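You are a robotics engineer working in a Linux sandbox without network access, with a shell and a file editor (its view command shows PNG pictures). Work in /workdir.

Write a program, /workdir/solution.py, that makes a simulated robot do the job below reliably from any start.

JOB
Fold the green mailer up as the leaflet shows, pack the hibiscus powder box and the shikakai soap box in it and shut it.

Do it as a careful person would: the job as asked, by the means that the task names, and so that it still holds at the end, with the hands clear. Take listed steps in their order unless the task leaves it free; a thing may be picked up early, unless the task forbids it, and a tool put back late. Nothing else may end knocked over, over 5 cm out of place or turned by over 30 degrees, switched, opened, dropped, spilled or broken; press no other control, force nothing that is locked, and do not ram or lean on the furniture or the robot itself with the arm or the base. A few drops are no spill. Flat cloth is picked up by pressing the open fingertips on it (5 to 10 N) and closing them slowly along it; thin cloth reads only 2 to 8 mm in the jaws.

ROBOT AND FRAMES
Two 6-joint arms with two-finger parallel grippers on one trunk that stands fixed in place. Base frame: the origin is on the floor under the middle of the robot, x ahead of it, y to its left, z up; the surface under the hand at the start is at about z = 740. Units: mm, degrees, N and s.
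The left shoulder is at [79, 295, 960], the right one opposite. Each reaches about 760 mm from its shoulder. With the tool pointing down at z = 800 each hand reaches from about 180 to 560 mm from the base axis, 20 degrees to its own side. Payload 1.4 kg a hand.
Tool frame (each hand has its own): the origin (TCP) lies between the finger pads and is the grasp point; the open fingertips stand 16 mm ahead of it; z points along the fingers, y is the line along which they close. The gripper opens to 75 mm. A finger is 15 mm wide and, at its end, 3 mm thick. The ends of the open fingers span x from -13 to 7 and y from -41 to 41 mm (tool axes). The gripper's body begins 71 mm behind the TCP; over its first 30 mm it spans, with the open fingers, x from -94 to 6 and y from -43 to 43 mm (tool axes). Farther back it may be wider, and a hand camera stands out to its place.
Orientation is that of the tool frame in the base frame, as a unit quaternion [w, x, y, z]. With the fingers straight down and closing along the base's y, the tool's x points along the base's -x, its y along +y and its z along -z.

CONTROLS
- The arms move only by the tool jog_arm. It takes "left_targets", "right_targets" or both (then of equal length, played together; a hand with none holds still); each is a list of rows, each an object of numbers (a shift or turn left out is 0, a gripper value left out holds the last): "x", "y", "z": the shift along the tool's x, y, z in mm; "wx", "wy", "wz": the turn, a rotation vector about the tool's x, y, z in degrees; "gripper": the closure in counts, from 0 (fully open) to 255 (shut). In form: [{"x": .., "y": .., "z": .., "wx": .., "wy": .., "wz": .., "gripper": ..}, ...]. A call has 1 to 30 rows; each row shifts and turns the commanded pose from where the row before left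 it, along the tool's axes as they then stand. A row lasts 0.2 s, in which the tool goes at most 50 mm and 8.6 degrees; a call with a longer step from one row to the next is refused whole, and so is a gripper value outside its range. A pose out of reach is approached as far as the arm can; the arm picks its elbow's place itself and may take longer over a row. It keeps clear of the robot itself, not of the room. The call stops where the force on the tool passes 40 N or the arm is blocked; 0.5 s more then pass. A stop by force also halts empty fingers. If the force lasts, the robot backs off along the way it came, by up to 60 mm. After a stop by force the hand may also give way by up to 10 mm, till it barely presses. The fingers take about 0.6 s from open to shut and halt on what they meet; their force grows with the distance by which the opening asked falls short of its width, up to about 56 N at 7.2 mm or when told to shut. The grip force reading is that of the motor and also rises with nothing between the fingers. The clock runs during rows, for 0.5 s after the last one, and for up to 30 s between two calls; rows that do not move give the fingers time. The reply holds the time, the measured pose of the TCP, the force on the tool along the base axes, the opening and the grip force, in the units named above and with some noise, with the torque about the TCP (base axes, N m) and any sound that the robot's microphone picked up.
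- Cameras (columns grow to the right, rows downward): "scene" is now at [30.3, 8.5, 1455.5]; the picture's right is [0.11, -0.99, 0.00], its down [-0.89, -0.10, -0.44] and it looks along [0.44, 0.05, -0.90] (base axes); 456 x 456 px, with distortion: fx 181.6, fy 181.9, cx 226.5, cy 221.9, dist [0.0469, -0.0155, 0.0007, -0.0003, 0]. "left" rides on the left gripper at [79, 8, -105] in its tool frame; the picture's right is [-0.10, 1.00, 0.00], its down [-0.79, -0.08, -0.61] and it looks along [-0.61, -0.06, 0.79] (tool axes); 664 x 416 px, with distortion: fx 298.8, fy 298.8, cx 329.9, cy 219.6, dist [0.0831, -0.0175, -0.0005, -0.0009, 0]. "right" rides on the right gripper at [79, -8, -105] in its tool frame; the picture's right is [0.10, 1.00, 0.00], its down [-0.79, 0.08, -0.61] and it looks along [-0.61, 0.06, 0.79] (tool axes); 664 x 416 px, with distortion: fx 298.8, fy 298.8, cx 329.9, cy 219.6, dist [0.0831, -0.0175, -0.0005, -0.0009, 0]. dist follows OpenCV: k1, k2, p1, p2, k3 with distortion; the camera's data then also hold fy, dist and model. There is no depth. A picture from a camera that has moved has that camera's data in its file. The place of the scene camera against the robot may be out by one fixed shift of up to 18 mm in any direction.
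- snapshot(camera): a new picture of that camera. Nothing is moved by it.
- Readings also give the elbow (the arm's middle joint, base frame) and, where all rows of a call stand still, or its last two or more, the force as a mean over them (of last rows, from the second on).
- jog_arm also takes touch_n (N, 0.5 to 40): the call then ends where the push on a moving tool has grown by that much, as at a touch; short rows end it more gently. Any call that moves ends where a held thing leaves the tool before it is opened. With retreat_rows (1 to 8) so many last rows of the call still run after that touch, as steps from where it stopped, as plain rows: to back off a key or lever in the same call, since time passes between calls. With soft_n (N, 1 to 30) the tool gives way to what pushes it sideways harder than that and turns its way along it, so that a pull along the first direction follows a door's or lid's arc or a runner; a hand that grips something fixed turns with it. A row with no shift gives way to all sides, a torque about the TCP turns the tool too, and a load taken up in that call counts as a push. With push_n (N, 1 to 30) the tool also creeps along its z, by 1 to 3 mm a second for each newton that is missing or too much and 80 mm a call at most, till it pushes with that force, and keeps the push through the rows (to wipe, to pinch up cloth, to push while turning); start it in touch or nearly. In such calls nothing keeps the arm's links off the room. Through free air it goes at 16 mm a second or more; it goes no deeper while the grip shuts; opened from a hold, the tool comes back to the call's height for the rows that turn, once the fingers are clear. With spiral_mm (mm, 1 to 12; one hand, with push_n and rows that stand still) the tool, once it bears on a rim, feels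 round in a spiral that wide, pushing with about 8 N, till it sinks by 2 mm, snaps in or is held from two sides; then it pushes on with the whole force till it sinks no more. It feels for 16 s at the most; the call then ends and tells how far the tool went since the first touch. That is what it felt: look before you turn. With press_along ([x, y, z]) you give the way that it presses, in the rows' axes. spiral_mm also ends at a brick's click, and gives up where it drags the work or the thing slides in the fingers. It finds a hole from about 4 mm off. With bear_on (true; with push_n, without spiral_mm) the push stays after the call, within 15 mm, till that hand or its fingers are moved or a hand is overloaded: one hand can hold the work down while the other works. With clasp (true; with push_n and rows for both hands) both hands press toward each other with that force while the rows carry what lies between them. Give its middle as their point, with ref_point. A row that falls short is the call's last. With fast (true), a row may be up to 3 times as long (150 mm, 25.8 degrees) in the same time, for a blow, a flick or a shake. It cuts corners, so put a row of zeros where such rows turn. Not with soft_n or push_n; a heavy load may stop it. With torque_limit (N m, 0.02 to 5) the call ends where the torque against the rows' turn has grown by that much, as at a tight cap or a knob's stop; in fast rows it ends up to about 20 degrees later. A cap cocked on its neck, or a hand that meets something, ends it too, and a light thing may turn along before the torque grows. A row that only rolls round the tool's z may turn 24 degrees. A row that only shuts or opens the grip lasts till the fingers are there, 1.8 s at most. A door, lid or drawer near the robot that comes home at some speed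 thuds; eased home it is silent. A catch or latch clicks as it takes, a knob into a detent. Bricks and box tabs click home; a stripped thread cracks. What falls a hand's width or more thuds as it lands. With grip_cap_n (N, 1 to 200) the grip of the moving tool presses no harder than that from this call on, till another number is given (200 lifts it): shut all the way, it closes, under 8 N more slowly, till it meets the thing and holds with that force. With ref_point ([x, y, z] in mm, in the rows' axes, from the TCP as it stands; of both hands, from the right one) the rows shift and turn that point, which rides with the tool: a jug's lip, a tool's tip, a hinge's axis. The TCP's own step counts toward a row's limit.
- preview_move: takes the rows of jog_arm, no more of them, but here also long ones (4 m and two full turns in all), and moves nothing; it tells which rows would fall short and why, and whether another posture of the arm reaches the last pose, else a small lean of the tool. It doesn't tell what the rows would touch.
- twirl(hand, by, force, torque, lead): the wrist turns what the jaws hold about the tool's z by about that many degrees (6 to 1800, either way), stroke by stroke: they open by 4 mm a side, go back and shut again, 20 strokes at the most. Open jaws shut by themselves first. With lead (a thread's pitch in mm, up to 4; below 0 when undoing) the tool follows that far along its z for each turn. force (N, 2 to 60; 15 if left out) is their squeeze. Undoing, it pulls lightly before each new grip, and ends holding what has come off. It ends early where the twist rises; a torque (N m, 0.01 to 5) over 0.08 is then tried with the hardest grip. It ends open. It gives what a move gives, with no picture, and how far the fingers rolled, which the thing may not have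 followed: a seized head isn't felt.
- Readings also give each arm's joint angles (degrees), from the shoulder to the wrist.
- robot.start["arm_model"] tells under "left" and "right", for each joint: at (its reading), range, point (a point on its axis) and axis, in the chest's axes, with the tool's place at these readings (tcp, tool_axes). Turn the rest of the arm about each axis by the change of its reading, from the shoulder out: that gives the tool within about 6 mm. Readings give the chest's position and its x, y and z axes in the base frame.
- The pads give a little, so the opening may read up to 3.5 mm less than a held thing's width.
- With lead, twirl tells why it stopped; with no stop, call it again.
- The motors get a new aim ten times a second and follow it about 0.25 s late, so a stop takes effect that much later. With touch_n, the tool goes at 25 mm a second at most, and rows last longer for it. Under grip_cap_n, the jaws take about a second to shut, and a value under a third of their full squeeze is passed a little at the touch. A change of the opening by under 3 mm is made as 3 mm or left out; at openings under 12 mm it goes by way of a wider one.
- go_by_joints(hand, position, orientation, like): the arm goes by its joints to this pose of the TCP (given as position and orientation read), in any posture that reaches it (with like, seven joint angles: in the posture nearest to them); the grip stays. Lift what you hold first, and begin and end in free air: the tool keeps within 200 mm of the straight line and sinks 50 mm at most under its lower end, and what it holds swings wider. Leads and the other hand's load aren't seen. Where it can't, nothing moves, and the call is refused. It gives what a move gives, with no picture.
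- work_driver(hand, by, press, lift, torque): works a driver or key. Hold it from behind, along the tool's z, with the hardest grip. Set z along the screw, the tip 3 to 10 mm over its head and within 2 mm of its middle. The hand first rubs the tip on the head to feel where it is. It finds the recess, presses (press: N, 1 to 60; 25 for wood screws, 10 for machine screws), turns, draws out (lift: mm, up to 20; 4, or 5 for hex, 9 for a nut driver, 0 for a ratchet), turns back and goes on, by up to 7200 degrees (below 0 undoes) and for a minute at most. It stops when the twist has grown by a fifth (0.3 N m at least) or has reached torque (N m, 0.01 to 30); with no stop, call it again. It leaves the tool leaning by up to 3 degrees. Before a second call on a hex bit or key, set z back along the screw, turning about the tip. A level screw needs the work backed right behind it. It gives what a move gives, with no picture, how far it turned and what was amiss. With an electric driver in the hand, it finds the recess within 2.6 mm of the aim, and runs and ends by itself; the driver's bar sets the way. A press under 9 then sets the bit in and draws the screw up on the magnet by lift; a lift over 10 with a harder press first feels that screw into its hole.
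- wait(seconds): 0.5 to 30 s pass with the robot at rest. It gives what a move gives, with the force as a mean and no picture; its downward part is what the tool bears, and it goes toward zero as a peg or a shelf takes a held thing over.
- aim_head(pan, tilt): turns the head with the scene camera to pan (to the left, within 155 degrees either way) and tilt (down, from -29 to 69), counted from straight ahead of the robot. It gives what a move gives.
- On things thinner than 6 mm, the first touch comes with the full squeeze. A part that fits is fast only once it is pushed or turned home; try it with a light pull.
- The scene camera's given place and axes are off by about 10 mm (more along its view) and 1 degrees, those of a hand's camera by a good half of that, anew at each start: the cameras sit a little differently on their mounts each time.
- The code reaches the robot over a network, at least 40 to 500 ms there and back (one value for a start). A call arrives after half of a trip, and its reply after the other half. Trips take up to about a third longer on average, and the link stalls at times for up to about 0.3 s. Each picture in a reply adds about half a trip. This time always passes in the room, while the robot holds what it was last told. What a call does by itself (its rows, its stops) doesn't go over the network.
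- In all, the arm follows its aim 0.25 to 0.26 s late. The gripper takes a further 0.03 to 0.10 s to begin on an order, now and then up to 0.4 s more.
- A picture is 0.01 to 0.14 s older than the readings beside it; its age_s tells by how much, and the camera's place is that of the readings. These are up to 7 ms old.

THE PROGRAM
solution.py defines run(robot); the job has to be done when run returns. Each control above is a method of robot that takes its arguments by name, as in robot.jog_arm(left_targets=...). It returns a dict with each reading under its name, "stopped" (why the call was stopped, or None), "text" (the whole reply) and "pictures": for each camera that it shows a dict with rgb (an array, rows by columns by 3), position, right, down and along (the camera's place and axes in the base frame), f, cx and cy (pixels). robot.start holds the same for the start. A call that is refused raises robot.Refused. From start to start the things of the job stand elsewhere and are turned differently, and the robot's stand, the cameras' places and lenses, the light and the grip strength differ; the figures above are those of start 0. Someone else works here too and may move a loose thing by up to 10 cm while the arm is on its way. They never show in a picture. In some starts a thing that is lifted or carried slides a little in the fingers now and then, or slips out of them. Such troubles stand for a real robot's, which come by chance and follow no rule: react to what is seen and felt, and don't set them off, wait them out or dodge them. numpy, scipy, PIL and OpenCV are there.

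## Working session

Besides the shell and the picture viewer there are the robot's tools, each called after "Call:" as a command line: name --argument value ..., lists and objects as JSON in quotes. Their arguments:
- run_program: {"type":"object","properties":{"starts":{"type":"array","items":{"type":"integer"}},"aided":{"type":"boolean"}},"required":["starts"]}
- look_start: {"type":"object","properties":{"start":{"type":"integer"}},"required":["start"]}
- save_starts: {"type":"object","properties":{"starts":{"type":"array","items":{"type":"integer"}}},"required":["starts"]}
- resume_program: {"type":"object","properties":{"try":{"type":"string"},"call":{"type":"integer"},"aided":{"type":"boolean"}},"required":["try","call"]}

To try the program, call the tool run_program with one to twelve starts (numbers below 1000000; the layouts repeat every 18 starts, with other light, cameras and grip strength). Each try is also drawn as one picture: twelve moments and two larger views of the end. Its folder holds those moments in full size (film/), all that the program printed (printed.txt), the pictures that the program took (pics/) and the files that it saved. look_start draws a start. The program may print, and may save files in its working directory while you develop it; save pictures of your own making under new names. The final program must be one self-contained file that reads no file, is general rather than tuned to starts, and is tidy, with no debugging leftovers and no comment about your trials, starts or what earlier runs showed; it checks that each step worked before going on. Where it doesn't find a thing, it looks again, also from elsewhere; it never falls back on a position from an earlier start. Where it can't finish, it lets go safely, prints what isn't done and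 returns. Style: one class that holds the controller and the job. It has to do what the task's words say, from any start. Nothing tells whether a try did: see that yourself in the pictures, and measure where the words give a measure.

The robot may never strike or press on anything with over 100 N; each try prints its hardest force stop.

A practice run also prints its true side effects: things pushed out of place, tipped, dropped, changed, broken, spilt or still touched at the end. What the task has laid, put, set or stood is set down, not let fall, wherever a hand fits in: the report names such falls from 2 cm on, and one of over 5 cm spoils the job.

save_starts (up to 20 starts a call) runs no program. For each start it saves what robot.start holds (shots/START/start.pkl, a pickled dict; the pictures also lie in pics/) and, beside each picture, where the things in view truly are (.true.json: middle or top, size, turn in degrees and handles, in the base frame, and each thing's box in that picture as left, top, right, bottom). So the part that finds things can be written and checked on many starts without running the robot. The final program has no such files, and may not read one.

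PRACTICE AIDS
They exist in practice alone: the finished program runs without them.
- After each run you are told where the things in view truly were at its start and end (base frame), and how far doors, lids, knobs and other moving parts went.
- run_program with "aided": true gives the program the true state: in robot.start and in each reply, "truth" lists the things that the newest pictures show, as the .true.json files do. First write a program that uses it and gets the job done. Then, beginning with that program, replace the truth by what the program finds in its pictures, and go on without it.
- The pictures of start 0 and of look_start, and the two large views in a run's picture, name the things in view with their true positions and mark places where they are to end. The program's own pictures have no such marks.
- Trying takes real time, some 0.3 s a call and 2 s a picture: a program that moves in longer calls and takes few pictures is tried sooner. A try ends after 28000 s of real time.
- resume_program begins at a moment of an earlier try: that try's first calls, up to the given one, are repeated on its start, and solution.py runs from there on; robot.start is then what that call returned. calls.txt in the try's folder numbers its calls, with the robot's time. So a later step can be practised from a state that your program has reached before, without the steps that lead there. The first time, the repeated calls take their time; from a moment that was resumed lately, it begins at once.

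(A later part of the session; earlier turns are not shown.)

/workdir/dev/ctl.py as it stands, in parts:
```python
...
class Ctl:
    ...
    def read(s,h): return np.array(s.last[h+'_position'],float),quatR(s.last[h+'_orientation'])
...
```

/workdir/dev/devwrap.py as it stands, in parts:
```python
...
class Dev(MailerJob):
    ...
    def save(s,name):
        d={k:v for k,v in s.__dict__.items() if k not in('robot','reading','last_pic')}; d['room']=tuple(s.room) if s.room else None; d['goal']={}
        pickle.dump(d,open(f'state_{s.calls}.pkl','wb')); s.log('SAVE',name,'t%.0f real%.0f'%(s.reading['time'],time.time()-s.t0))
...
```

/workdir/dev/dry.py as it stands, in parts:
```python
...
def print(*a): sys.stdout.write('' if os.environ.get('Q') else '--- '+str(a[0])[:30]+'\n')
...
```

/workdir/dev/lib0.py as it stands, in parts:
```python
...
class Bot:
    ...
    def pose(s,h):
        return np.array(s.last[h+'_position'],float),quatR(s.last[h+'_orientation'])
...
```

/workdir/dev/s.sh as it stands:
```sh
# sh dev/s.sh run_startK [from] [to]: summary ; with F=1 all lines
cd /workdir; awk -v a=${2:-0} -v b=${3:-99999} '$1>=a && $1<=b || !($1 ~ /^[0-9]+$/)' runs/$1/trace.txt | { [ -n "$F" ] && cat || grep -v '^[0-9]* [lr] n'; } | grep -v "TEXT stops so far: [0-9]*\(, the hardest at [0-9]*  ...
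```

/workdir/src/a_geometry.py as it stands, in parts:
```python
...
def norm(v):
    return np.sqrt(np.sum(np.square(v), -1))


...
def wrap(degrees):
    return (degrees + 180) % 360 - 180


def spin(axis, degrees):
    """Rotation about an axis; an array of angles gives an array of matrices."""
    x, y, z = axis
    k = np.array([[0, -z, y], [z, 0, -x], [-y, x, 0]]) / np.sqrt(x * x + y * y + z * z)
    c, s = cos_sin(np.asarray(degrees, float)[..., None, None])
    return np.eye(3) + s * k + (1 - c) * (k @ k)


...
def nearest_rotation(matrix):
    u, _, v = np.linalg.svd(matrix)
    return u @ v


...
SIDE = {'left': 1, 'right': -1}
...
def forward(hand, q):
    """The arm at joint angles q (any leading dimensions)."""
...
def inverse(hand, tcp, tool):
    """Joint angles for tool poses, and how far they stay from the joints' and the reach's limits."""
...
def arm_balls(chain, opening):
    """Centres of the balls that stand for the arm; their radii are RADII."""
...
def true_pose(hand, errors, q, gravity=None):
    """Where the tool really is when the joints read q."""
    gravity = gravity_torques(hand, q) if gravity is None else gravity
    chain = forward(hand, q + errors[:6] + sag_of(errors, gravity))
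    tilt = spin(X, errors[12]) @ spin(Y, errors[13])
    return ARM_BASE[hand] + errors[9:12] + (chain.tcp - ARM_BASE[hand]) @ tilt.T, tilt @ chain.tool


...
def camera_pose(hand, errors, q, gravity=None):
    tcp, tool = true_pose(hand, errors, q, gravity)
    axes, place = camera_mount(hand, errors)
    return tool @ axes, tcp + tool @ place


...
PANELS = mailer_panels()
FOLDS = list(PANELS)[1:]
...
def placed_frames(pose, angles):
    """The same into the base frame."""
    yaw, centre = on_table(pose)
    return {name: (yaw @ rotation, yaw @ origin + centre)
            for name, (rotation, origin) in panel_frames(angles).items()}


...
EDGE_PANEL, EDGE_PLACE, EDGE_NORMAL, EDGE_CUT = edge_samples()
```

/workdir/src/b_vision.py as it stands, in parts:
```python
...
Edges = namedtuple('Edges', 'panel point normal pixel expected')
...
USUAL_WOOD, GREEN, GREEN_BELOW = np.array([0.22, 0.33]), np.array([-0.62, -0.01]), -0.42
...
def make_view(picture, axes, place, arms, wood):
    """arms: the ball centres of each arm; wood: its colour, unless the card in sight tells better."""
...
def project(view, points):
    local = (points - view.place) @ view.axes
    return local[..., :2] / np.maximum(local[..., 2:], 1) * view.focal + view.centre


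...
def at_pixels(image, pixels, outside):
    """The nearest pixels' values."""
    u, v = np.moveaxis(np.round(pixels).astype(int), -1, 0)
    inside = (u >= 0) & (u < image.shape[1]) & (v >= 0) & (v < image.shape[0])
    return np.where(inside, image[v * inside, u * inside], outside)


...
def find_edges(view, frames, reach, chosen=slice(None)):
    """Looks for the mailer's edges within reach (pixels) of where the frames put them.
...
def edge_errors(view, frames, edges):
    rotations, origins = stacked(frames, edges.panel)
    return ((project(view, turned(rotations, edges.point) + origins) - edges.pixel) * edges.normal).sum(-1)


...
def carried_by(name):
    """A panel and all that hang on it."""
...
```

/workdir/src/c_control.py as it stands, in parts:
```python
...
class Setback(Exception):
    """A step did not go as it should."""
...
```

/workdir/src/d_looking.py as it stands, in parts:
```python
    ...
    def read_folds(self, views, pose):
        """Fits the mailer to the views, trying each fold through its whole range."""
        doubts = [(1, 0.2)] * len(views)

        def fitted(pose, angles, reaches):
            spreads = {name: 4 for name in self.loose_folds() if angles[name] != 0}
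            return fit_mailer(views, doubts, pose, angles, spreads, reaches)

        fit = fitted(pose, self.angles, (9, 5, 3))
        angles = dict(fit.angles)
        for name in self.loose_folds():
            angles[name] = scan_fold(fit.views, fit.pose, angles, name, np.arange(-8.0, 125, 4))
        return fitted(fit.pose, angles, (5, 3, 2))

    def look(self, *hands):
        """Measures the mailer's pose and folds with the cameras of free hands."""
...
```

```bash
cd /workdir; sed -n 1,262p src/b_vision.py; cat dev/vt.py
```

```text
# ----------------------------------------------------------------------------------- vision

# A picture without distortion. red and yellow are log(R/G) and log(G/B) less those of the table's
# wood, which makes them independent of light and colour cast; hidden marks the robot's own parts.
View = namedtuple('View', 'axes place focal centre wood red yellow hidden')
Edges = namedtuple('Edges', 'panel point normal pixel expected')
Fit = namedtuple('Fit', 'share pose angles views edges')
USUAL_WOOD, GREEN, GREEN_BELOW = np.array([0.22, 0.33]), np.array([-0.62, -0.01]), -0.42
BOXES = {'hibiscus powder box': np.array([90, 52, 19.0]), 'shikakai soap box': np.array([78, 48, 19.0])}


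def make_view(picture, axes, place, arms, wood):
    """arms: the ball centres of each arm; wood: its colour, unless the card in sight tells better."""
    focal, centre = np.array([picture['f'], picture['fy']]), np.array([picture['cx'], picture['cy']])
    matrix = np.array([[focal[0], 0, centre[0]], [0, focal[1], centre[1]], [0, 0, 1]])
    height, width = picture['rgb'].shape[:2]
    maps = cv2.initUndistortRectifyMap(matrix, np.array(picture['dist'], float), None, matrix,
                                       (width, height), cv2.CV_32FC1)
    image = cv2.remap(picture['rgb'], *maps, cv2.INTER_CUBIC, borderMode=cv2.BORDER_REPLICATE)
    image = cv2.GaussianBlur(image.astype(np.float32), (0, 0), 0.6) + 4
    colour = np.log(image[..., :2] / image[..., 1:])
    card = cv2.erode(np.uint8(np.all(abs(colour - wood - GREEN) < 0.2, -1)), np.ones((5, 5))) > 0
    if card.sum() > 1000:
        wood = np.median(colour[card], 0) - GREEN
    hidden = np.uint8((maps[0] < 1) | (maps[0] > width - 2) | (maps[1] < 1) | (maps[1] > height - 2))
    view = View(axes, place, focal, centre, wood, *cv2.split(colour - np.float32(wood)), hidden)
    for balls in arms:
        draw_arm(view, balls)
    return view


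def draw_arm(view, balls):
    """Marks what an arm hides: its parts are the hulls of runs of its balls."""
    depth = (balls - view.place) @ view.axes[:, 2]
    ring = np.stack(cos_sin(np.arange(0, 360, 30)), -1)
    radii = view.focal[0] * (RADII + 3) / np.maximum(depth, 1)
    rims = project(view, balls)[:, None] + ring * radii[:, None, None]
    for first, last in ((0, 6), (6, 10), (10, 16), (16, 19), (19, 23), (24, 37), (37, 50)):
        ahead = rims[first:last][depth[first:last] > RADII[first:last] + 15]
        if len(ahead):
            cv2.fillConvexPoly(view.hidden, cv2.convexHull(np.int32(ahead.reshape(-1, 2))), 1)


def project(view, points):
    local = (points - view.place) @ view.axes
    return local[..., :2] / np.maximum(local[..., 2:], 1) * view.focal + view.centre


def sight_lines(view, pixels):
    flat = (pixels - view.centre) / view.focal
    return np.concatenate([flat, np.ones_like(flat[..., :1])], -1) @ view.axes.T


def at_pixels(image, pixels, outside):
    """The nearest pixels' values."""
    u, v = np.moveaxis(np.round(pixels).astype(int), -1, 0)
    inside = (u >= 0) & (u < image.shape[1]) & (v >= 0) & (v < image.shape[0])
    return np.where(inside, image[v * inside, u * inside], outside)


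def is_green(view):
    return (view.red < GREEN_BELOW) & (view.yellow > -0.2)


def is_wood(view):
    return (abs(view.red) < 0.08) & (abs(view.yellow) < 0.11)


def is_box(view, name):
    pink = view.yellow < -0.3
    return (view.red > 0.075) & (pink if name.startswith('hibiscus') else view.yellow > -0.08)


def first_panel(origin, directions, frames):
    """Number of the first panel that each line of sight meets, or -1."""
    nearest, number = np.full(directions.shape[:-1], np.inf), np.full(directions.shape[:-1], -1)
    for index, (rotation, shift) in enumerate(frames.values()):
        start, along = (origin - shift) @ rotation, directions @ rotation
        reach = (np.sign(start[2]) * CARD / 2 - start[2]) / (along[..., 2] + 1e-9)
        hit = (reach > 0) & (reach < nearest) & (panel_at(start + reach[..., None] * along) == index)
        nearest, number = np.where(hit, reach, nearest), np.where(hit, index, number)
    return number


def search_pose(views, pose, angles, reach, turn):
    """The pose near a guess at which the mailer covers most green and least wood."""
    points = face_points(angles)
    scores = [(1.0 * is_green(view) - 0.7 * is_wood(view)) * (view.hidden == 0) for view in views]
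    for step in (20, 7, 2.5):
        shifts = np.arange(-(reach // step), reach // step + 1) * step
        turns = np.arange(-(turn * 2.5 // step), turn * 2.5 // step + 1) * step / 2.5
        poses = pose + np.stack(np.meshgrid(shifts, shifts, turns), -1).reshape(-1, 3)
        total = np.zeros(len(poses))
        for view, score in zip(views, scores):
            blur = 0.3 * step * view.focal[0] / norm(view.place - on_table(pose)[1])
            score = cv2.GaussianBlur(score, (0, 0), max(blur, 0.5))
            for part in np.array_split(np.arange(len(poses)), len(poses) // 2000 + 1):
                yaw, centre = on_table(poses[part])
                pixels = project(view, points @ np.swapaxes(yaw, 1, 2) + centre[:, None])
                total[part] += at_pixels(score, pixels, 0).sum(1)
        pose, reach, turn = poses[np.argmax(total)], 1.3 * step, 0.52 * step
    return pose


def find_edges(view, frames, reach, chosen=slice(None)):
    """Looks for the mailer's edges within reach (pixels) of where the frames put them.

    Against the room an edge is a step from green; against more card only a cut edge shows, as a
    brown line. Gives those found, and how many were expected and how many of them lie on wood.
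    """
    panel, place, outward = EDGE_PANEL[chosen], EDGE_PLACE[chosen], EDGE_NORMAL[chosen]
    rotations, origins = stacked(frames, panel)
    middle, outward, face = turned(rotations, place) + origins, turned(rotations, outward), rotations[..., 2]
    facing = ((view.place - middle) * face).sum(-1)
    rim = middle + face * np.sign(facing)[:, None] * CARD / 2
    pixel = project(view, rim)
    normal = unit(project(view, rim + np.cross(outward, face)) - pixel) @ [[0, -1], [1, 0]]
    normal *= np.sign(((project(view, rim + outward) - pixel) * normal).sum(-1))[:, None]
    cut_width = ((project(view, 2 * middle - rim) - pixel) * normal).sum(-1)
    probes = pixel + normal * np.array([-2.5 + 0 * facing, np.maximum(cut_width, 0) + 3])[..., None]
    inside, outside = first_panel(view.place, sight_lines(view, probes), frames)
    line = (outside >= 0) & EDGE_CUT[chosen] & (cut_width > 0.7)
    usable = ((inside == panel) & ((outside < 0) | line) & ((rim - view.place) @ view.axes[:, 2] > 60)
              & (at_pixels(view.hidden, probes, 1).sum(0) == 0))
    panel, place, pixel, normal, line, cut_width, facing, inner = (
        a[usable] for a in (panel, place, pixel, normal, line, cut_width, facing, probes[0]))
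    pixel = pixel + normal * (line * cut_width / 2)[:, None]
    offsets = np.arange(-reach - 4, reach + 4.1, 0.5)
    path = pixel[:, None] + normal[:, None] * offsets[:, None]
    red = map_coordinates(view.red, [path[..., 1], path[..., 0]], order=1, mode='nearest')
    before, here, after = red[:, 2:-14], red[:, 8:-8], red[:, 14:-2]
    step = (np.minimum(after, -0.1) - before) * (before < GREEN_BELOW - 0.06) * (after > GREEN_BELOW + 0.06)
    ridge = (here - np.maximum(red[:, :-16], red[:, 16:])) * (red[:, :-16] < GREEN_BELOW)
    sharp = red[:, 10:-6] - red[:, 6:-10]
    strength = np.where(line[:, None], ridge, np.where(step > 0.2, sharp, 0))
    best = np.argmax(strength * (1 - 0.4 * abs(offsets[8:-8]) / reach), 1)
    rows = np.arange(len(best))
    window = red[rows[:, None], best[:, None] + np.arange(4, 13)]
    low, high = window.min(1, keepdims=True), window.max(1, keepdims=True)
    level = (window - low) / (high - low + 1e-6)
    fine = np.where(line, (level**2 @ np.arange(-2, 2.1, 0.5)) / ((level**2).sum(1) + 1e-6),
                    0.5 * (4.5 - level.sum(1)))
    found = pixel + normal * (offsets[best + 8] + fine)[:, None]
    seen = (strength[rows, best] > 0.09) & (at_pixels(view.hidden, found + 3 * normal, 1) == 0)
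    point = place + Z * (~line * np.sign(facing) * CARD / 2)[:, None]
    on_wood = np.sum(at_pixels(view.red, inner, -1) > -0.1)
    return Edges(panel[seen], point[seen], normal[seen], found[seen], (len(seen), on_wood))


def edge_errors(view, frames, edges):
    rotations, origins = stacked(frames, edges.panel)
    return ((project(view, turned(rotations, edges.point) + origins) - edges.pixel) * edges.normal).sum(-1)


def nudged(view, error):
    """The view with its camera shifted and turned a little."""
    return view._replace(place=view.place + error[:3], axes=from_vector(error[3:]) @ view.axes)


def carried_by(name):
    """A panel and all that hang on it."""
    names = [name]
    for other in FOLDS:
        if PANELS[other].parent in names:
            names.append(other)
    return names


def scan_fold(views, pose, angles, name, candidates):
    """The angle of one fold that explains the pictures best; it is kept unless clearly beaten."""
    chosen = np.isin(EDGE_PANEL, [list(PANELS).index(n) for n in carried_by(name)])
    candidates = np.r_[angles[name], candidates]
    scores = np.zeros(len(candidates))
    for i, angle in enumerate(candidates):
        frames = placed_frames(pose, {**angles, name: angle})
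        for view in views:
            edges = find_edges(view, frames, 3, chosen)
            expected, on_wood = edges.expected
            support = np.exp(-np.square(edge_errors(view, frames, edges) / 2.5)).sum()
            scores[i] += support - 0.3 * expected - 0.7 * on_wood
    return candidates[np.argmax(scores - 0.08 * abs(candidates - angles[name]))]


def fit_mailer(views, doubts, pose, angles, spreads, reaches=(9, 5, 3, 2)):
    """Fits pose and folds to the edges in several views.

    doubts: how far each camera may be off (mm, degrees); spreads: how far each free fold may be.
    The fit's share is the part of the expected edges that was found.
    """
    free = list(spreads)
    scale = np.r_[15, 15, 6, list(spreads.values()), np.repeat(doubts, 3)]
    first_view = 3 + len(free)

    def state(x):
        x = x * scale
        folds = {**angles, **{name: angles[name] + change for name, change in zip(free, x[3:])}}
        return pose + x[:3], folds, [nudged(v, e) for v, e in zip(views, x[first_view:].reshape(-1, 6))]

    def errors(x):
        where, folds, cameras = state(x)
        frames = placed_frames(where, folds)
        return np.concatenate([edge_errors(v, frames, e) for v, e in zip(cameras, edges)])

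    x = np.zeros(len(scale))
    for reach in reaches:
        where, folds, cameras = state(x)
        edges = [find_edges(view, placed_frames(where, folds), reach) for view in cameras]
        error = errors(x)
        slope = np.stack([(errors(x + 0.02 * e) - error) / 0.02 for e in np.eye(len(x))], -1)
        change = np.zeros(len(x))
        for tolerance in np.geomspace(reach, max(0.7, reach / 4), 5):
            weight = 0.7 / (1 + np.square((error + slope @ change) / tolerance))**2
            weight /= max(1, tolerance**2)
            change = -np.linalg.solve(slope.T @ (slope * weight[:, None]) + np.eye(len(x)),
                                      slope.T @ (weight * error) + x)
        x = x + change
    where, folds, cameras = state(x)
    frames = placed_frames(where, folds)
    close = [abs(edge_errors(view, frames, e)) < 1.5 for view, e in zip(cameras, edges)]
    edges = [Edges(*(a[keep] for a in e[:4]), e.expected) for e, keep in zip(edges, close)]
    share = sum(len(e.panel) for e in edges) / (sum(e.expected[0] for e in edges) + 10)
    return Fit(share, where, folds, cameras, edges)


FINGER_END = np.array([5.5, 38.6, 16.0])


def find_fingertips(view, hand):
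    """The open fingertips that a hand's camera sees against the green card: (tool point, pixel)."""
    camera, tips = view._replace(axes=CAMERA_AXES[hand], place=CAMERA_PLACE[hand]), []
    for side in (1, -1):
        end, root = project(camera, np.array([FINGER_END, [-8, 43, -30]]) * [1, side, 1])
        corner = np.int32(end) - [70, 45]
        red = cv2.resize(view.red[corner[1]:corner[1] + 150, corner[0]:corner[0] + 140], None, fx=4, fy=4)
        u, v = np.clip(np.int32(root - corner) * 4, 25, [534, 574])
        grey = np.median(red[v - 24:v + 25, u - 24:u + 25])
        finger = np.uint8((red > (grey - 0.64) / 2) & (red < grey / 2))
        finger = cv2.morphologyEx(finger, cv2.MORPH_OPEN, cv2.getStructuringElement(cv2.MORPH_ELLIPSE, (15, 15)))
        labels = cv2.connectedComponents(finger)[1]
        cells = np.argwhere(labels == labels[v, u])[:, ::-1]
        along = unit(end - root)
        height = cells @ along
        top = cells[height > height.max() - 8].mean(0)
        top += along * (height.max() - top @ along)
        around = np.int32(top + 28 * np.array([along @ spin(Z, a)[:2, :2] for a in range(-90, 91, 15)]))
        if (labels[v, u] and 110 < np.sum(height > height.max() - 60) / 16 < 260
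                and np.all(at_pixels(red, around, 0) < GREEN_BELOW - 0.08)):
            tips.append((FINGER_END * [1, side, 1], (top - 1.5) / 4 + corner))
    return tips


def box_corners(name, pose):
    yaw, centre = on_table(pose)
    signs = np.array([(x, y, z) for x in (-0.5, 0.5) for y in (-0.5, 0.5) for z in (0, 1)])
    return (signs * BOXES[name]) @ yaw.T + centre


def find_box(view, name, allowed):
    """A box's pose from the hull of its colour, and the hull's misfit in mm; None if not in sight.

"""vision test helpers on old logs"""
import pickle,time,glob,json,sys
for f in ('a_geometry','b_vision'): exec(open(f'/workdir/src/{f}.py').read())
from PIL import Image
np.set_printoptions(precision=1,suppress=True,linewidth=220)
def qR(q): return Rotation.from_quat([q[1],q[2],q[3],q[0]]).as_matrix()
def readq(r,h): return inverse(h,np.array(r[h+'_position'],float),qR(r[h+'_orientation']))[0]
def view_of(p,cam,r,x=None):
    x=x or {h:ERROR_MEAN for h in SIDE}; arms=[]
    for h in SIDE:
        q=readq(r,h); c=forward(h,q); t,R=true_pose(h,x[h],q); arms.append(arm_balls(c._replace(tcp=t,tool=R),r[h+'_opening']))
    if cam=='scene': return make_view(p,nearest_rotation(np.array([p['right'],p['down'],p['along']]).T),np.array(p['position'],float),arms,USUAL_WOOD)
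    return make_view(p,*camera_pose(cam,x[cam],readq(r,cam)),arms,USUAL_WOOD)
def overlay(view,pose,angles,edges=None,sc=1):
    im=np.dstack([np.clip(200+view.red*250,0,255)]*3).astype('u1'); im[view.hidden>0,2]=255; im=cv2.resize(im,None,fx=sc,fy=sc)
    for n,(R,o) in placed_frames(pose,angles).items():
        cv2.polylines(im,[np.int32(((project(view,PANELS[n].outline@R[:,:2].T+o)+.5)*sc-.5)*8)],True,(0,170,0),1,cv2.LINE_AA,3)
    if edges is not None:
        for u in edges.pixel: cv2.circle(im,tuple(np.int32((u+.5)*sc)),1,(255,0,0),-1)
    return im
def mont(ims,cols):
    h=max(i.shape[0] for i in ims); w=max(i.shape[1] for i in ims); out=np.zeros((h*-(-len(ims)//cols),w*cols,3),'u1')
    for k,i in enumerate(ims): out[k//cols*h:k//cols*h+i.shape[0],k%cols*w:k%cols*w+i.shape[1]]=i
    Image.fromarray(out).save('/workdir/pics/a.png')
def newang(a): return {**{n:0. for n in FOLDS},**{k.replace('bear','back ear').replace('fear','front ear'):float(v) for k,v in a.items()}}
```

```bash
cd /workdir; cat > dev/lv.py <<'EOF'
"""offline looks on saved views"""
import pickle,sys,glob,time,os
import numpy as np
from PIL import Image
src=''.join(open(f).read() for f in sorted(glob.glob('/workdir/src/[a-f]_*.py'))); exec(src)
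np.set_printoptions(precision=1,suppress=True,linewidth=220)
def qR(q): return Rotation.from_quat([q[1],q[2],q[3],q[0]]).as_matrix()
def readq(r,h): return inverse(h,np.array(r[h+'_position'],float),qR(r[h+'_orientation']))[0]
def load(run,call):
    d=pickle.load(open(f'/workdir/runs/{run}/v/{call:04d}.pkl','rb')); r=d['read']; x=d['x']; arms=[]
    for h in SIDE:
        q=readq(r,h); t,R=true_pose(h,x[h],q); arms.append(arm_balls(forward(h,q)._replace(tcp=t,tool=R),r[h+'_opening']))
    p=d['pic']
    if d['cam']=='scene': ax,pl=d['scene'] or (nearest_rotation(np.array([p['right'],p['down'],p['along']]).T),np.array(p['position'],float))
    else: ax,pl=camera_pose(d['cam'],x[d['cam']],readq(r,d['cam']))
    d['view']=make_view(p,ax,pl,arms,USUAL_WOOD); return d
def rgb(d):
    p=d['pic']; m=np.array([[p['f'],0,p['cx']],[0,p['fy'],p['cy']],[0,0,1]]); return cv2.undistort(p['rgb'],m,np.array(p['dist'],float))
def over(d,pose,angles,view=None,sc=1,col=(255,255,0)):
    im=cv2.resize(rgb(d),None,fx=sc,fy=sc); view=view or d['view']
    for n,(R,o) in placed_frames(pose,angles).items():
        cv2.polylines(im,[np.int32(((project(view,PANELS[n].outline@R[:,:2].T+o)+.5)*sc-.5)*8)],True,col,1,cv2.LINE_AA,3)
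    return im
def mont(ims,cols):
    h=max(i.shape[0] for i in ims); w=max(i.shape[1] for i in ims); out=np.zeros((h*-(-len(ims)//cols),w*cols,3),'u1')
    for k,i in enumerate(ims): out[k//cols*h:k//cols*h+i.shape[0],k%cols*w:k%cols*w+i.shape[1]]=i
    Image.fromarray(out).save('/workdir/pics/a.png')
def calls(run): return sorted(int(os.path.basename(f)[:4]) for f in glob.glob(f'/workdir/runs/{run}/v/*.pkl'))
EOF
cat > /tmp/a.py <<'EOF'
exec(open('/workdir/dev/lv.py').read())
print([c for c in calls('080_start0') if c>880],[c for c in calls('080_start11') if 425<c<490])
ds=[load('080_start0',c) for c in calls('080_start0') if c>885]+[load('080_start11',c) for c in calls('080_start11') if 436<c<465]
mont([rgb(d) for d in ds[:6]],2)
EOF
python3 /tmp/a.py
```

```text
[890, 893] [427, 429, 432, 439, 441, 461, 463, 475, 477, 479, 481, 483, 485]
```

View /workdir/pics/a.png

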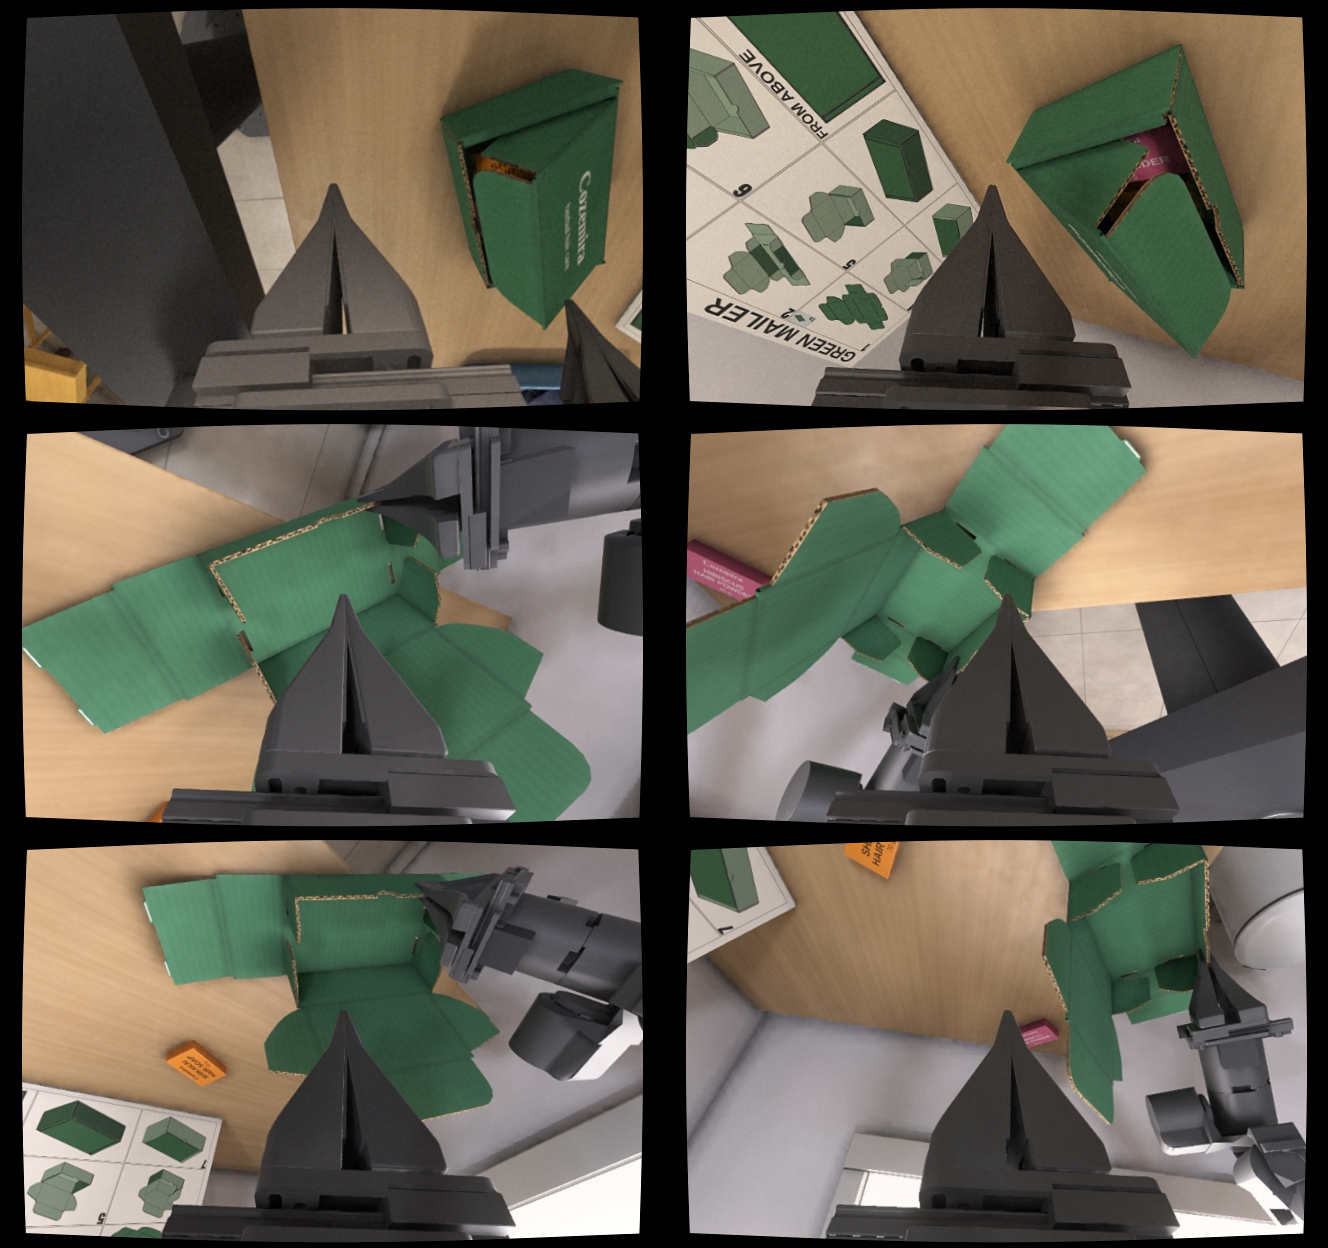

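```bash
cd /workdir; python3 - <<'EOF'
p='src/b_vision.py'; s=open(p).read()
a=s.index('def scan_fold'); b=s.index('def fit_mailer')
s=s[:a]+'''def covered_green(view, frames):
    """The area (square mm) of green that the mailer covers in a view, less that of anything else."""
    mask = np.zeros(view.red.shape, np.uint8)
    for name, (rotation, origin) in frames.items():
        outline = PANELS[name].outline @ rotation[:, :2].T + origin
        if np.all((outline - view.place) @ view.axes[:, 2] > 20):
            cv2.fillPoly(mask, [np.int32(project(view, outline) * 8)], 1, shift=3)
    red = view.red[::3, ::3][(mask > view.hidden)[::3, ::3]]
    pixel = 3 * norm(frames['base'][1] - view.place) / view.focal[0]
    return (np.sum(red < GREEN_BELOW) - np.sum(red > GREEN_BELOW + 0.1)) * pixel**2


def scan_fold(views, pose, angles, name, candidates):
    """The angle of one fold that explains the pictures best; it is kept unless clearly beaten."""
    chosen = np.isin(EDGE_PANEL, [list(PANELS).index(n) for n in carried_by(name)])
    candidates = np.r_[angles[name], candidates]
    scores = -0.08 * abs(candidates - angles[name])
    scores[0] += 4
    for i, angle in enumerate(candidates):
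        frames = placed_frames(pose, {**angles, name: angle})
        for view in views:
            edges = find_edges(view, frames, 3, chosen)
            support = np.exp(-np.square(edge_errors(view, frames, edges) / 2.5)).sum()
            scores[i] += support - 0.3 * edges.expected + covered_green(view, frames) / 120
    return candidates[np.argmax(scores)]


'''+s[b:]
s=s.replace('''    on_wood = np.sum(at_pixels(view.red, inner, -1) > -0.1)
    return Edges(panel[seen], point[seen], normal[seen], found[seen], (len(seen), on_wood))''','''    return Edges(panel[seen], point[seen], normal[seen], found[seen], len(seen))''')
s=s.replace('''    panel, place, pixel, normal, line, cut_width, facing, inner = (
        a[usable] for a in (panel, place, pixel, normal, line, cut_width, facing, probes[0]))''','''    panel, place, pixel, normal, line, cut_width, facing = (
        a[usable] for a in (panel, place, pixel, normal, line, cut_width, facing))''')
s=s.replace("Gives those found, and how many were expected and how many of them lie on wood.","Gives those found, and how many were expected.")
s=s.replace("sum(e.expected[0] for e in edges)","sum(e.expected for e in edges)")
open(p,'w').write(s)
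p='src/d_looking.py'; s=open(p).read()
s=s.replace('''            angles[name] = scan_fold(fit.views, fit.pose, angles, name, np.arange(-8.0, 125, 4))''','''            least = -12 if 'ear' in name or 'wing' in name else 0
            angles[name] = scan_fold(fit.views, fit.pose, angles, name, np.arange(least, 125, 4.0))''')
open(p,'w').write(s)
EOF
grep -n "expected" src/*.py | cut -c1-150
cat > dev/lt.py <<'EOF'
"""python3 dev/lt.py run_startK [from to]: redo the looks offline"""
exec(open('/workdir/dev/lv.py').read())
import re
run=sys.argv[1]; lo,hi=map(int,sys.argv[2:4]) if len(sys.argv)>3 else (0,1e9)
def sh(n): return n.replace('back ear','be').replace('front ear','fe').replace('outer','o').replace('inner','i').replace('top','t').replace('wing','w')
C=calls(run); prev=0
class J(MailerJob):
    def __init__(s): s.script=None; s.holding={1}
    def close_view(s,*a,**k):
        if not s.q: raise Setback('more')
        return s.q.pop(0)
for l in open(f'/workdir/runs/{run}/trace.txt'):
    w=l.split()
    if len(w)>1 and w[1]=='LOOK':
        c=int(w[0]); cs=[c]
        while cs[0]-2 in C or cs[0]-3 in C:
            k=cs[0]-2 if cs[0]-2 in C else cs[0]-3
            if k<=prev or pickle.load(open(f'/workdir/runs/{run}/v/{k:04d}.pkl','rb'))['cam']=='scene': break
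            cs.insert(0,k)
        prev=c
        if not lo<=c<=hi: continue
        ds=[load(run,k) for k in cs]; j=J(); j.pose,j.angles,j.locked=ds[0]['pose'],ds[0]['angles'],ds[0]['locked']; j.q=[d['view'] for d in ds]; t=time.time()
        j.stirred=ds[0].get('stirred',set(FOLDS))
        try: j.look('left')
        except Setback: print(c,'more views'); continue
        T=ds[-1]['tang']; bad={sh(n):f'{a:.0f}/{T[n]:.0f}' for n,a in j.angles.items() if n in T and abs(a-T[n])>3.5}
        d=ds[-1]['tpose']-j.pose
        print(c,len(cs),len(j.q),'%.0fs'%(time.time()-t),np.r_[(spin(Z,-j.pose[2])@[*d[:2],0])[:2],wrap(d[2])],bad,flush=True)
EOF
export OMP_NUM_THREADS=1; (python3 dev/lt.py 080_start0 > /tmp/l0.txt 2>&1 &  python3 dev/lt.py 080_start11 400 700 > /tmp/l11.txt 2>&1; python3 dev/lt.py 080_start2 180 250 >> /tmp/l11.txt;python3 dev/lt.py 080_start2 530 700 >> /tmp/l11.txt; wait); cat /tmp/l0.txt; echo; cat /tmp/l11.txt
```

```text
src/b_vision.py:8:Edges = namedtuple('Edges', 'panel point normal pixel expected')
src/b_vision.py:111:    brown line. Gives those found, and how many were expected.
src/b_vision.py:193:            scores[i] += support - 0.3 * edges.expected + covered_green(view, frames) / 120
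src/b_vision.py:201:    The fit's share is the part of the expected edges that was found.
src/b_vision.py:233:    edges = [Edges(*(a[keep] for a in e[:4]), e.expected) for e, keep in zip(edges, close)]
src/b_vision.py:234:    share = sum(len(e.panel) for e in edges) / (sum(e.expected for e in edges) + 10)
108 2 0 1s [-3.6  2.5  0.3] {}
123 2 0 3s [-1.9  1.6  0.4] {}
130 2 0 3s [-0.9  4.   0.7] {}
135 2 0 2s [-3.2  2.9  0.5] {}
151 2 0 2s [-0.4  4.1  0.8] {}
170 2 0 3s [-1.2  3.   0.9] {}
185 2 0 3s [-3.4  2.4  0.9] {}
190 2 0 3s [-4.2  1.9  0.9] {}
206 2 0 1s [-3.7  3.6  0.5] {}
214 2 0 2s [-5.5  1.8  0.5] {}
218 2 0 3s [-6.7  2.1  0.7] {}
234 2 0 2s [-4.9  1.6  0.9] {}
244 2 0 2s [-4.   2.2  0.6] {}
269 2 0 2s [-4.2  2.1  0.1] {}
284 2 0 3s [-3.6  3.   0.7] {}
298 2 0 3s [-3.2  3.4  0.4] {}
321 2 0 3s [-4.4  2.6  0.5] {}
354 2 0 2s [-5.1  0.9  0.5] {}
367 2 0 3s [-5.1 -0.   0.1] {}
392 2 0 3s [-5.3  1.5  0.2] {}
406 2 0 3s [-4.8  1.9  0.5] {}
426 2 0 3s [-6.6  1.3  0.6] {'wR': '0/4'}
442 2 0 3s [-5.1  2.4  0.3] {'tL': '-5/-0'}
476 2 0 2s [-5.5  0.2 -0.3] {}
491 2 0 1s [-5.5  2.3  0.4] {}
505 2 0 2s [-4.8 -1.  -0.1] {}
524 2 0 1s [-4.7  1.1  0.7] {'tL': '-9/0', 'iL': '14/0'}
537 2 0 3s [-5.4  0.3  0.1] {'tL': '-8/0', 'iL': '12/0'}
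553 2 0 3s [-5.3 -1.3  0.1] {'iL': '14/10'}
573 2 0 3s [-5.9  2.6  0.6] {}
587 2 0 2s [-4.8  2.3  0.1] {}
617 2 0 2s [-6.   2.3  0.3] {}
632 2 0 2s [-6.6  1.3  1. ] {}
662 2 0 1s [-6.7  1.8  0.5] {}
697 2 0 1s [-5.8  0.8  0.7] {}
714 2 0 1s [-6.5  0.6  0.3] {}
728 2 0 2s [-6.4  2.1  0.8] {}
742 2 0 2s [-6.3  1.   0.6] {}
761 2 0 1s [-2.9  1.3  0.4] {}
774 2 0 1s [-6.1  3.2  0.8] {}
787 2 0 1s [-5.7  1.   0.8] {}
800 2 0 1s [-7.3  2.5  0.2] {}
818 2 0 1s [-6.3  3.3  0.1] {}
831 2 0 1s [-5.6  3.2  0.2] {}
845 2 0 1s [-4.2  3.1 -0.2] {}
863 4 0 3s [-4.9  3.2  0.2] {}
893 2 0 1s [-4.9  4.  -0. ] {}

415 2 0 2s [ 1.5  2.2 -0.1] {}
429 2 0 3s [1.  3.4 0.2] {}
441 2 0 3s [3.4 3.8 0.5] {'beR': '93/88', 'wR': '5/0', 'tL': '-8/-0', 'feL': '97/92'}
463 2 0 3s [4.8 4.3 0.3] {'back': '86/82', 'oR': '5/-2', 'iR': '7/16', 'beR': '94/88', 'tL': '-9/-0', 'feL': '102/92'}
485 6 4 3s [ 6.6  5.  -0.5] {'back': '86/82', 'wR': '-4/0', 'tL': '-8/-0'}
529 2 0 3s [ 1.4  4.  -0.1] {'tR': '52/39', 'iR': '56/70', 'beR': '102/87', 'feR': '99/90'}
541 2 0 3s [ 4.3  7.5 -1.6] {'tR': '49/39', 'iR': '57/70', 'feR': '96/90'}
564 2 0 3s [2.2 3.  0.1] {'oR': '3/24', 'tR': '78/39', 'iR': '74/70'}
585 6 0 12s [ 6.1  5.9 -1.5] {'front': '89/92', 'oR': '29/24', 'tR': '26/39', 'iR': '73/70', 'beR': '64/71', 'feR': '101/90', 'beL': '88/84'}
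606 2 0 3s [ 1.4  3.2 -0.3] {'oR': '13/17', 'tR': '82/34', 'iR': '98/84'}
621 2 0 2s [2.  2.9 0.1] {'tR': '57/34', 'iR': '64/84'}
637 4 0 5s [ 4.3  5.5 -0.2] {'oR': '20/17', 'tR': '18/34', 'iR': '96/84', 'wL': '5/1'}
684 2 0 3s [ 0.6  2.7 -0.3] {'oR': '19/7', 'tR': '82/37', 'iR': '98/85'}
692 2 0 2s [ 1.3  2.6 -0.3] {'oR': '15/7', 'tR': '26/37', 'iR': '97/85'}
183 2 0 2s [ 0.1 -2.6  0.3] {}
190 2 0 2s [-1.6 -3.6  0.2] {}
195 2 0 2s [ 0.3 -2.   0.2] {}
212 2 0 2s [ 1.  -4.5  0.2] {}
221 2 0 2s [-0.4 -5.   0.2] {'oR': '-5/0', 'tR': '14/0'}
246 2 0 2s [-0.8 -3.7 -0.5] {'tR': '5/0'}
541 2 0 2s [-2.5 -5.   0.4] {}
553 2 0 3s [ 0.2 -7.1  0.4] {'iL': '107/98'}
565 2 0 3s [-1.2 -5.8  0.3] {'iL': '107/98', 'feL': '82/90'}
579 2 0 3s [-2.4 -4.8 -0. ] {'iL': '107/98', 'feL': '83/90'}
591 2 0 2s [-0.7 -5.1  0.6] {'iL': '108/98', 'beL': '83/90', 'feL': '83/90'}
605 2 0 2s [ 0.3 -6.8  0.5] {'tL': '43/81', 'iL': '109/98', 'beL': '78/90', 'feL': '83/90'}
644 2 0 3s [-0.7 -4.9  0. ] {'tL': '82/91', 'iL': '98/88', 'beL': '83/90', 'feL': '84/90'}
659 2 0 3s [-1.4 -4.4 -0.1] {'tL': '33/91', 'iL': '79/89', 'beL': '83/90', 'feL': '84/90'}
693 2 0 2s [-1.5 -3.6  0.4] {'iL': '99/92', 'beL': '83/90', 'feL': '85/90'}
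```

```bash
cd /workdir; F=1 sh dev/s.sh 080_start11 485 529 | cut -c1-120; ls runs/07[0-8]* -d | tr '\n' ' '; tail -n 45 dev/e46.py
```

```text
485 LOOK 0.50 35s 458,61,-96 mv5.2,4.0,-1.0 lift4,5 f=88/92 b=86/82 oR=47/36 iR=8/13 beR=99/88 feR=100/96 wR=52/0 tL=-9/
485 > roll_side
486 r n13 g208,3,112 e0,-0,2 F0,0,1 op19.9/0 mv5.2,4.0,-1.0 lift4,5   
487 r n2 g183,3,72 e1,-2,1 F1,-3,3 op19.9/0 mv5.2,4.0,-1.0 lift4,5   
488 r n1 g183,3,72 e0,-0,-0 F1,-1,2 op19.9/0 mv5.2,4.0,-1.0 lift4,5   
489 r n3 g164,3,85 e1,-1,-3 F1,0,-2 op19.9/0 mv5.2,4.0,-1.0 lift4,5 oR=41  
490 r n17 g48,3,63 e3,2,4 F3,-2,4 op74.8/0 mv5.2,4.0,-1.0 lift4,5 beR=92 oR=91 tR=60 iR=46  
491 r n15 g65,3,27 e2,-0,1 F-1,1,3 op29.8/1 mv5.2,4.0,-1.0 lift4,5 tR=63 iR=93  
491 > seat_side
492 r n8 g91,3,24 e4,2,1 F-1,0,2 op8.4/58 mv5.2,4.0,-1.0 lift3,4 beR=90 iR=116 feR=90  
493 r n6 g91,3,24 e4,2,1 F-0,1,1 op8.8/14 mv5.2,4.0,-1.0 lift3,4   
494 r n22 g91,3,25 e4,-2,-5 F2,-3,10 op8.8/15 mv4.2,3.9,-1.0 lift3,3   
495 r n15 g91,3,25 e4,-5,-11 F-1,1,17 op8.8/15 mv4.3,2.9,-1.0 f=89  
496 r n8 g91,3,25 e6,-7,-14 F-0,1,19 op8.8/15 mv4.3,2.9,-1.0 tR=65  
497 r n6 g91,3,25 e6,-8,-15 F-0,2,22 op8.8/14 mv4.3,2.9,-1.0   
498 r n6 g91,3,25 e6,-8,-17 F-2,2,24 op9.0/16 mv4.3,2.9,-1.0 tR=67 iR=113  
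500 r n49 g91,3,8 e3,0,6 F3,-2,4 op8.8/15 mv4.2,3.9,-1.0   
501 r n4 g91,3,24 e0,2,-7 F2,-2,-1 op14.1/1 mv4.2,3.9,-1.0 lift1,2 tR=62  
502 r n8 g91,3,24 e2,2,-7 F1,1,-0 op8.6/26 mv4.2,3.9,-1.0 lift2,2 iR=116  
503 r n6 g91,3,24 e2,2,-7 F1,-0,0 op8.6/26 mv4.2,3.9,-1.0 lift2,2   
504 r n24 g91,3,17 e2,-1,-3 F-1,0,11 op8.6/26 mv4.3,2.9,-1.0 lift1,2   
505 r n15 g91,3,17 e4,-4,-8 F-0,1,18 op8.6/26 mv4.3,2.9,-1.0 tR=64  
507 r n35 g91,3,9 e3,1,4 F-0,1,3 op8.6/26 mv4.3,2.9,-1.0   
508 r n4 g91,3,24 e1,1,-8 F-1,2,-1 op13.9/1 mv4.3,2.9,-1.0 tR=62 iR=112  
509 r n8 g91,3,24 e2,2,-7 F1,0,0 op8.6/29 mv4.3,2.9,-1.0 lift1,2 iR=116  
510 r n6 g91,3,24 e2,2,-7 F1,1,0 op8.6/29 mv4.3,2.9,-1.0 lift2,2   
511 r n24 g91,3,17 e3,-2,-3 F0,1,11 op8.6/29 mv4.3,2.9,-1.0 lift1,2   
512 r n15 g91,3,17 e4,-4,-7 F-0,1,17 op8.6/28 mv4.4,1.9,-1.0 tR=64  
514 r n35 g91,3,9 e3,1,4 F1,1,4 op8.6/29 mv3.3,2.8,-1.0   
515 r n4 g91,3,24 e1,2,-7 F-2,2,-3 op13.7/1 mv4.3,2.9,-1.0 lift1,2 tR=62 iR=113  
516 r n8 g91,3,24 e2,2,-7 F-0,-0,-1 op8.4/37 mv3.3,2.8,0.0 lift2,2 iR=116 f=91  
517 r n6 g91,3,24 e2,2,-7 F0,-0,-0 op8.4/37 mv3.3,2.8,0.0 lift2,2   
518 r n24 g91,3,17 e2,-1,-3 F-1,-0,11 op8.4/38 mv4.4,1.9,-1.0 lift1,2   
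519 r n15 g91,3,17 e3,-5,-7 F1,2,18 op8.4/38 mv3.4,1.8,-1.0 tR=64  
521 r n35 g91,3,10 e2,1,4 F4,-2,2 op8.4/38 mv3.4,1.8,-1.0   
522 r n4 g91,3,24 e-0,2,-7 F0,-0,0 op15.3/0 mv3.4,1.8,-1.0 lift2,2 tR=60 iR=114  
523 r n7 g91,3,110 e-1,-1,-5 F1,0,-1 op26.2/0 mv4.4,1.9,-1.0 lift2,3 beR=87 oR=52 tR=39 iR=70  
524 l n12 g-42,-57,113 e1,-1,-5 F-0,0,-0 op30.2/0 mv4.3,2.9,0.0 b=79 f=88  
525 r n12 fly 252,-294,1012 e3 mv4.3,2.9,0.0   
526 l n18 g-42,-57,113 e5,-11,19 F-1,-1,-1 op0.0/41 mv4.3,2.9,0.0   
528 r n17 fly 477,-115,1033 e3 mv4.3,2.9,0.0   
529 LOOK 0.85 8s 456,58,-96 mv1.8,4.0,-0.1 f=87 b=80 oR=51 tR=52/39 iR=56/70 beR=86 feR=96/90 beL=85 feL=92
529 PREP right side is  456,58,-96 1 right leeway 14 0s
runs/070_start13 runs/071_start13 runs/072_start13 runs/073_start13 runs/074_start13 runs/075_start13 runs/076_start0 runs/076_start1 runs/076_start11 runs/076_start15 runs/076_start2 runs/076_start3 runs/076_start5 runs/076_start8 runs/077_start1 runs/077_start11 runs/077_start2 runs/077_start8 runs/078_start2 def run(robot):
    s=Ctl(robot,('074_start13','tuck1'))
    g=squeeze(s,'left',-1,'tuck',177,40,M=215,keep=True); let_go(s,'right'); shut(s,'left',-1,*g)
```

```bash
cd /workdir; ls runs/075_start13; tail -n 22 runs/075_start13/trace.txt 2>/dev/null | cut -c1-170; grep -n "def shut" -A32 dev/prim.py | cut -c1-220 | tail -40
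```

```text
calls.txt
film
film.png
log.pkl
pics
printed.txt
solution.py
trace.txt
532 l* g-20,45,180 e-3,-12,-1 F1,5,4 op54.0/0 r g42,-57,35 e-1,-2,-3 F0,0,12 op2.3/54 mv-0,-0,0,-0,0 back=91 lid=9 tuck=74
533 l* g-20,44,154 e-3,-12,6 F-1,-0,4 op39.3/0 r g42,-57,35 e-1,-2,-3 F1,1,16 op2.3/54 mv-0,-0,0,-0,0 lid=8 tuck=111
534 l* g-20,50,143 e-1,-9,11 F-0,-0,5 op24.8/1 r g42,-57,35 e-1,-2,-3 F0,0,15 op2.3/53 mv-0,-0,0,-0,0 lid=3 tuck=136
535 l* g-20,60,138 e0,-5,15 F-1,-2,2 op4.8/54 r g42,-57,35 e-1,-2,-3 F1,0,15 op2.3/54 mv-0,-0,0,-0,0 back=90 lid=0 tuck=172
536 l g-20,60,138 e1,-5,15 F-2,-2,3 op4.8/54 r* g42,-57,115 e-0,-1,-5 F-0,-1,-1 op30.2/0 mv-0,-0,1,-0,0 
537 l g-20,60,138 e1,-5,15 F-2,-2,3 op4.8/54 mv-0,-0,0,-0,0 
538 l* g-20,29,133 e-1,-8,13 F-2,-3,11 op4.8/54 mv-0,1,1,-0,0 lid=23
539 l* g-20,4,116 e1,-4,6 F-0,-3,7 op4.6/54 mv4,13,0,-0,0 lid=48
540 l* g-20,-9,97 e1,-6,-1 F-0,-1,6 op4.6/54 mv4,15,0,-0,0 lid=67
542 l g-20,-9,97 e0,-7,-2 F0,-0,4 op4.6/54 r* g45,13,150 e1,0,2 F0,1,2 op0.0/38 mv4,15,0,-0,0 back=91
543 l g-20,-9,97 e0,-7,-2 F-0,0,4 op4.6/54 r* g45,-6,108 e0,0,2 F-0,-0,2 op0.0/39 mv4,15,0,-0,0 
544 l g-20,-9,97 e0,-7,-2 F0,-0,5 op4.6/54 r* g45,-6,108 e-1,-0,1 F-1,2,1 op0.0/39 mv4,15,0,-0,0 
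545 l g-20,-9,97 e0,-7,-2 F0,0,3 op4.6/54 r* g45,-6,108 e0,-1,-1 F0,0,-0 op0.0/39 mv4,15,0,-0,0 
546 l g-20,-9,97 e0,-7,-2 F-0,-1,5 op4.6/54 r* g45,-6,108 e0,-1,-3 F3,-3,-0 op0.0/39 mv4,15,0,-0,0 
547 l g-20,-9,97 e0,-7,-3 F1,-0,4 op4.8/54 r* g45,-12,95 e-0,8,4 F-0,2,3 op0.0/38 mv4,15,0,-0,0 
548 l* g-55,-35,143 e-1,-4,2 F0,1,-2 op26.0/0 r g45,-12,95 e3,3,-0 F-0,0,2 op0.0/39 mv3,17,0,-3,0 lid=71 tuck=104
550 l g-55,-35,143 e-1,-4,2 F0,0,-1 op26.0/0 r* g45,-18,64 e4,2,-0 F1,-0,9 op0.0/39 mv3,17,0,-3,0 lid=92 tuck=97
551 l g-55,-35,143 e-1,-3,2 F1,-0,-1 op26.0/0 r* g45,-18,62 e5,1,1 F1,-2,17 op0.0/39 mv3,17,0,-3,0 
553 l g-55,-35,143 e-0,-2,3 F-0,-0,-0 op26.0/0 r* g45,-17,79 e3,1,-14 F1,-2,6 op0.0/39 mv3,17,0,-3,0 
554 l g-55,-35,143 e-0,-2,3 F0,-0,-0 op26.0/0 r* g45,-17,79 e3,-0,-6 F-1,-0,-2 op0.0/38 mv3,17,0,-3,0 
555 l g-55,-35,143 e-0,-2,3 F0,0,0 op26.0/0 r* g45,-6,137 e2,-0,-5 F-0,1,-2 op0.0/39 mv3,17,0,-3,0 
556  mv3,17,0,-3,0 
333:def shut(s,h,k,R,p,a1=66):
334-    o='left' if h=='right' else 'right'; H=np.array([0,57,64.4]); a0=s.ang['lid']; N=('lid','tuck','wingR','wingL','back','front')
335-    def st(t,h=h): print(t,A(s,*N),s.tip(h)-s.goal[h][0],s.last[h+'_opening'],s.true_blank)
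336-    def Q(a,u=1,op=None,d=0,v=0,show=0,t=172):
337-        M=Rx(a-a0); q=H+M@(p-H-Y*v)-M@R[:,2]*d; F=-6*u*Z
338-        return W(q,M@R,F,TIP,op,show,T=X*230*u+np.cross(H*[0,1,1]-q*[0,1,1],F),lid=a,tuck=t)
339-    for aa in ((8,16,24),(32,40,48),(56,a1)): s.move(h,*[Q(a,show=a==a1) for a in aa],turn=3); st(aa[-1])
340-    s.call('wait',seconds=20); RB=Ry(-35*k)@Rx(10)@tool(-Z,x=-k*X)
341-    def B(a,off=1.5,f=0,r=75,show=0): M=Rx(a); return W(H+M@[-k*45,off,r],RB,-f*Z,TIP,0,show,lid=a)
342-    s.fly(o,*B(a1,60)); s.move(o,B(a1,14)); s.settle(o); s.move(o,B(a1,0,3,show=1),step=4); st('B on',o)
343-    s.move(h,*[Q(a1,0,16,v=5,t=160)]*3,Q(a1,0,26,v=10,t=145),Q(a1,0,d=25,v=10,t=120),Q(a1,0,d=50,v=10,t=104),Q(a1,0,d=55,v=-30,t=104),step=8); s.snap(h); st('A off')
344-    s.move(o,B(75,0,3),B(83,0,4),B(90,0,6),step=4); st('down',o); s.move(o,B(92,0,12),B(92,0,12)); st('press',o); s.call('wait',seconds=30)
345-    s.move(o,B(90,0,3),B(88),B(80),step=2); s.move(o,B(80,60)); s.home(h,o); s.snap('scene'); st('end'); s.call('wait',seconds=30); s.snap('scene'); st('end')
```

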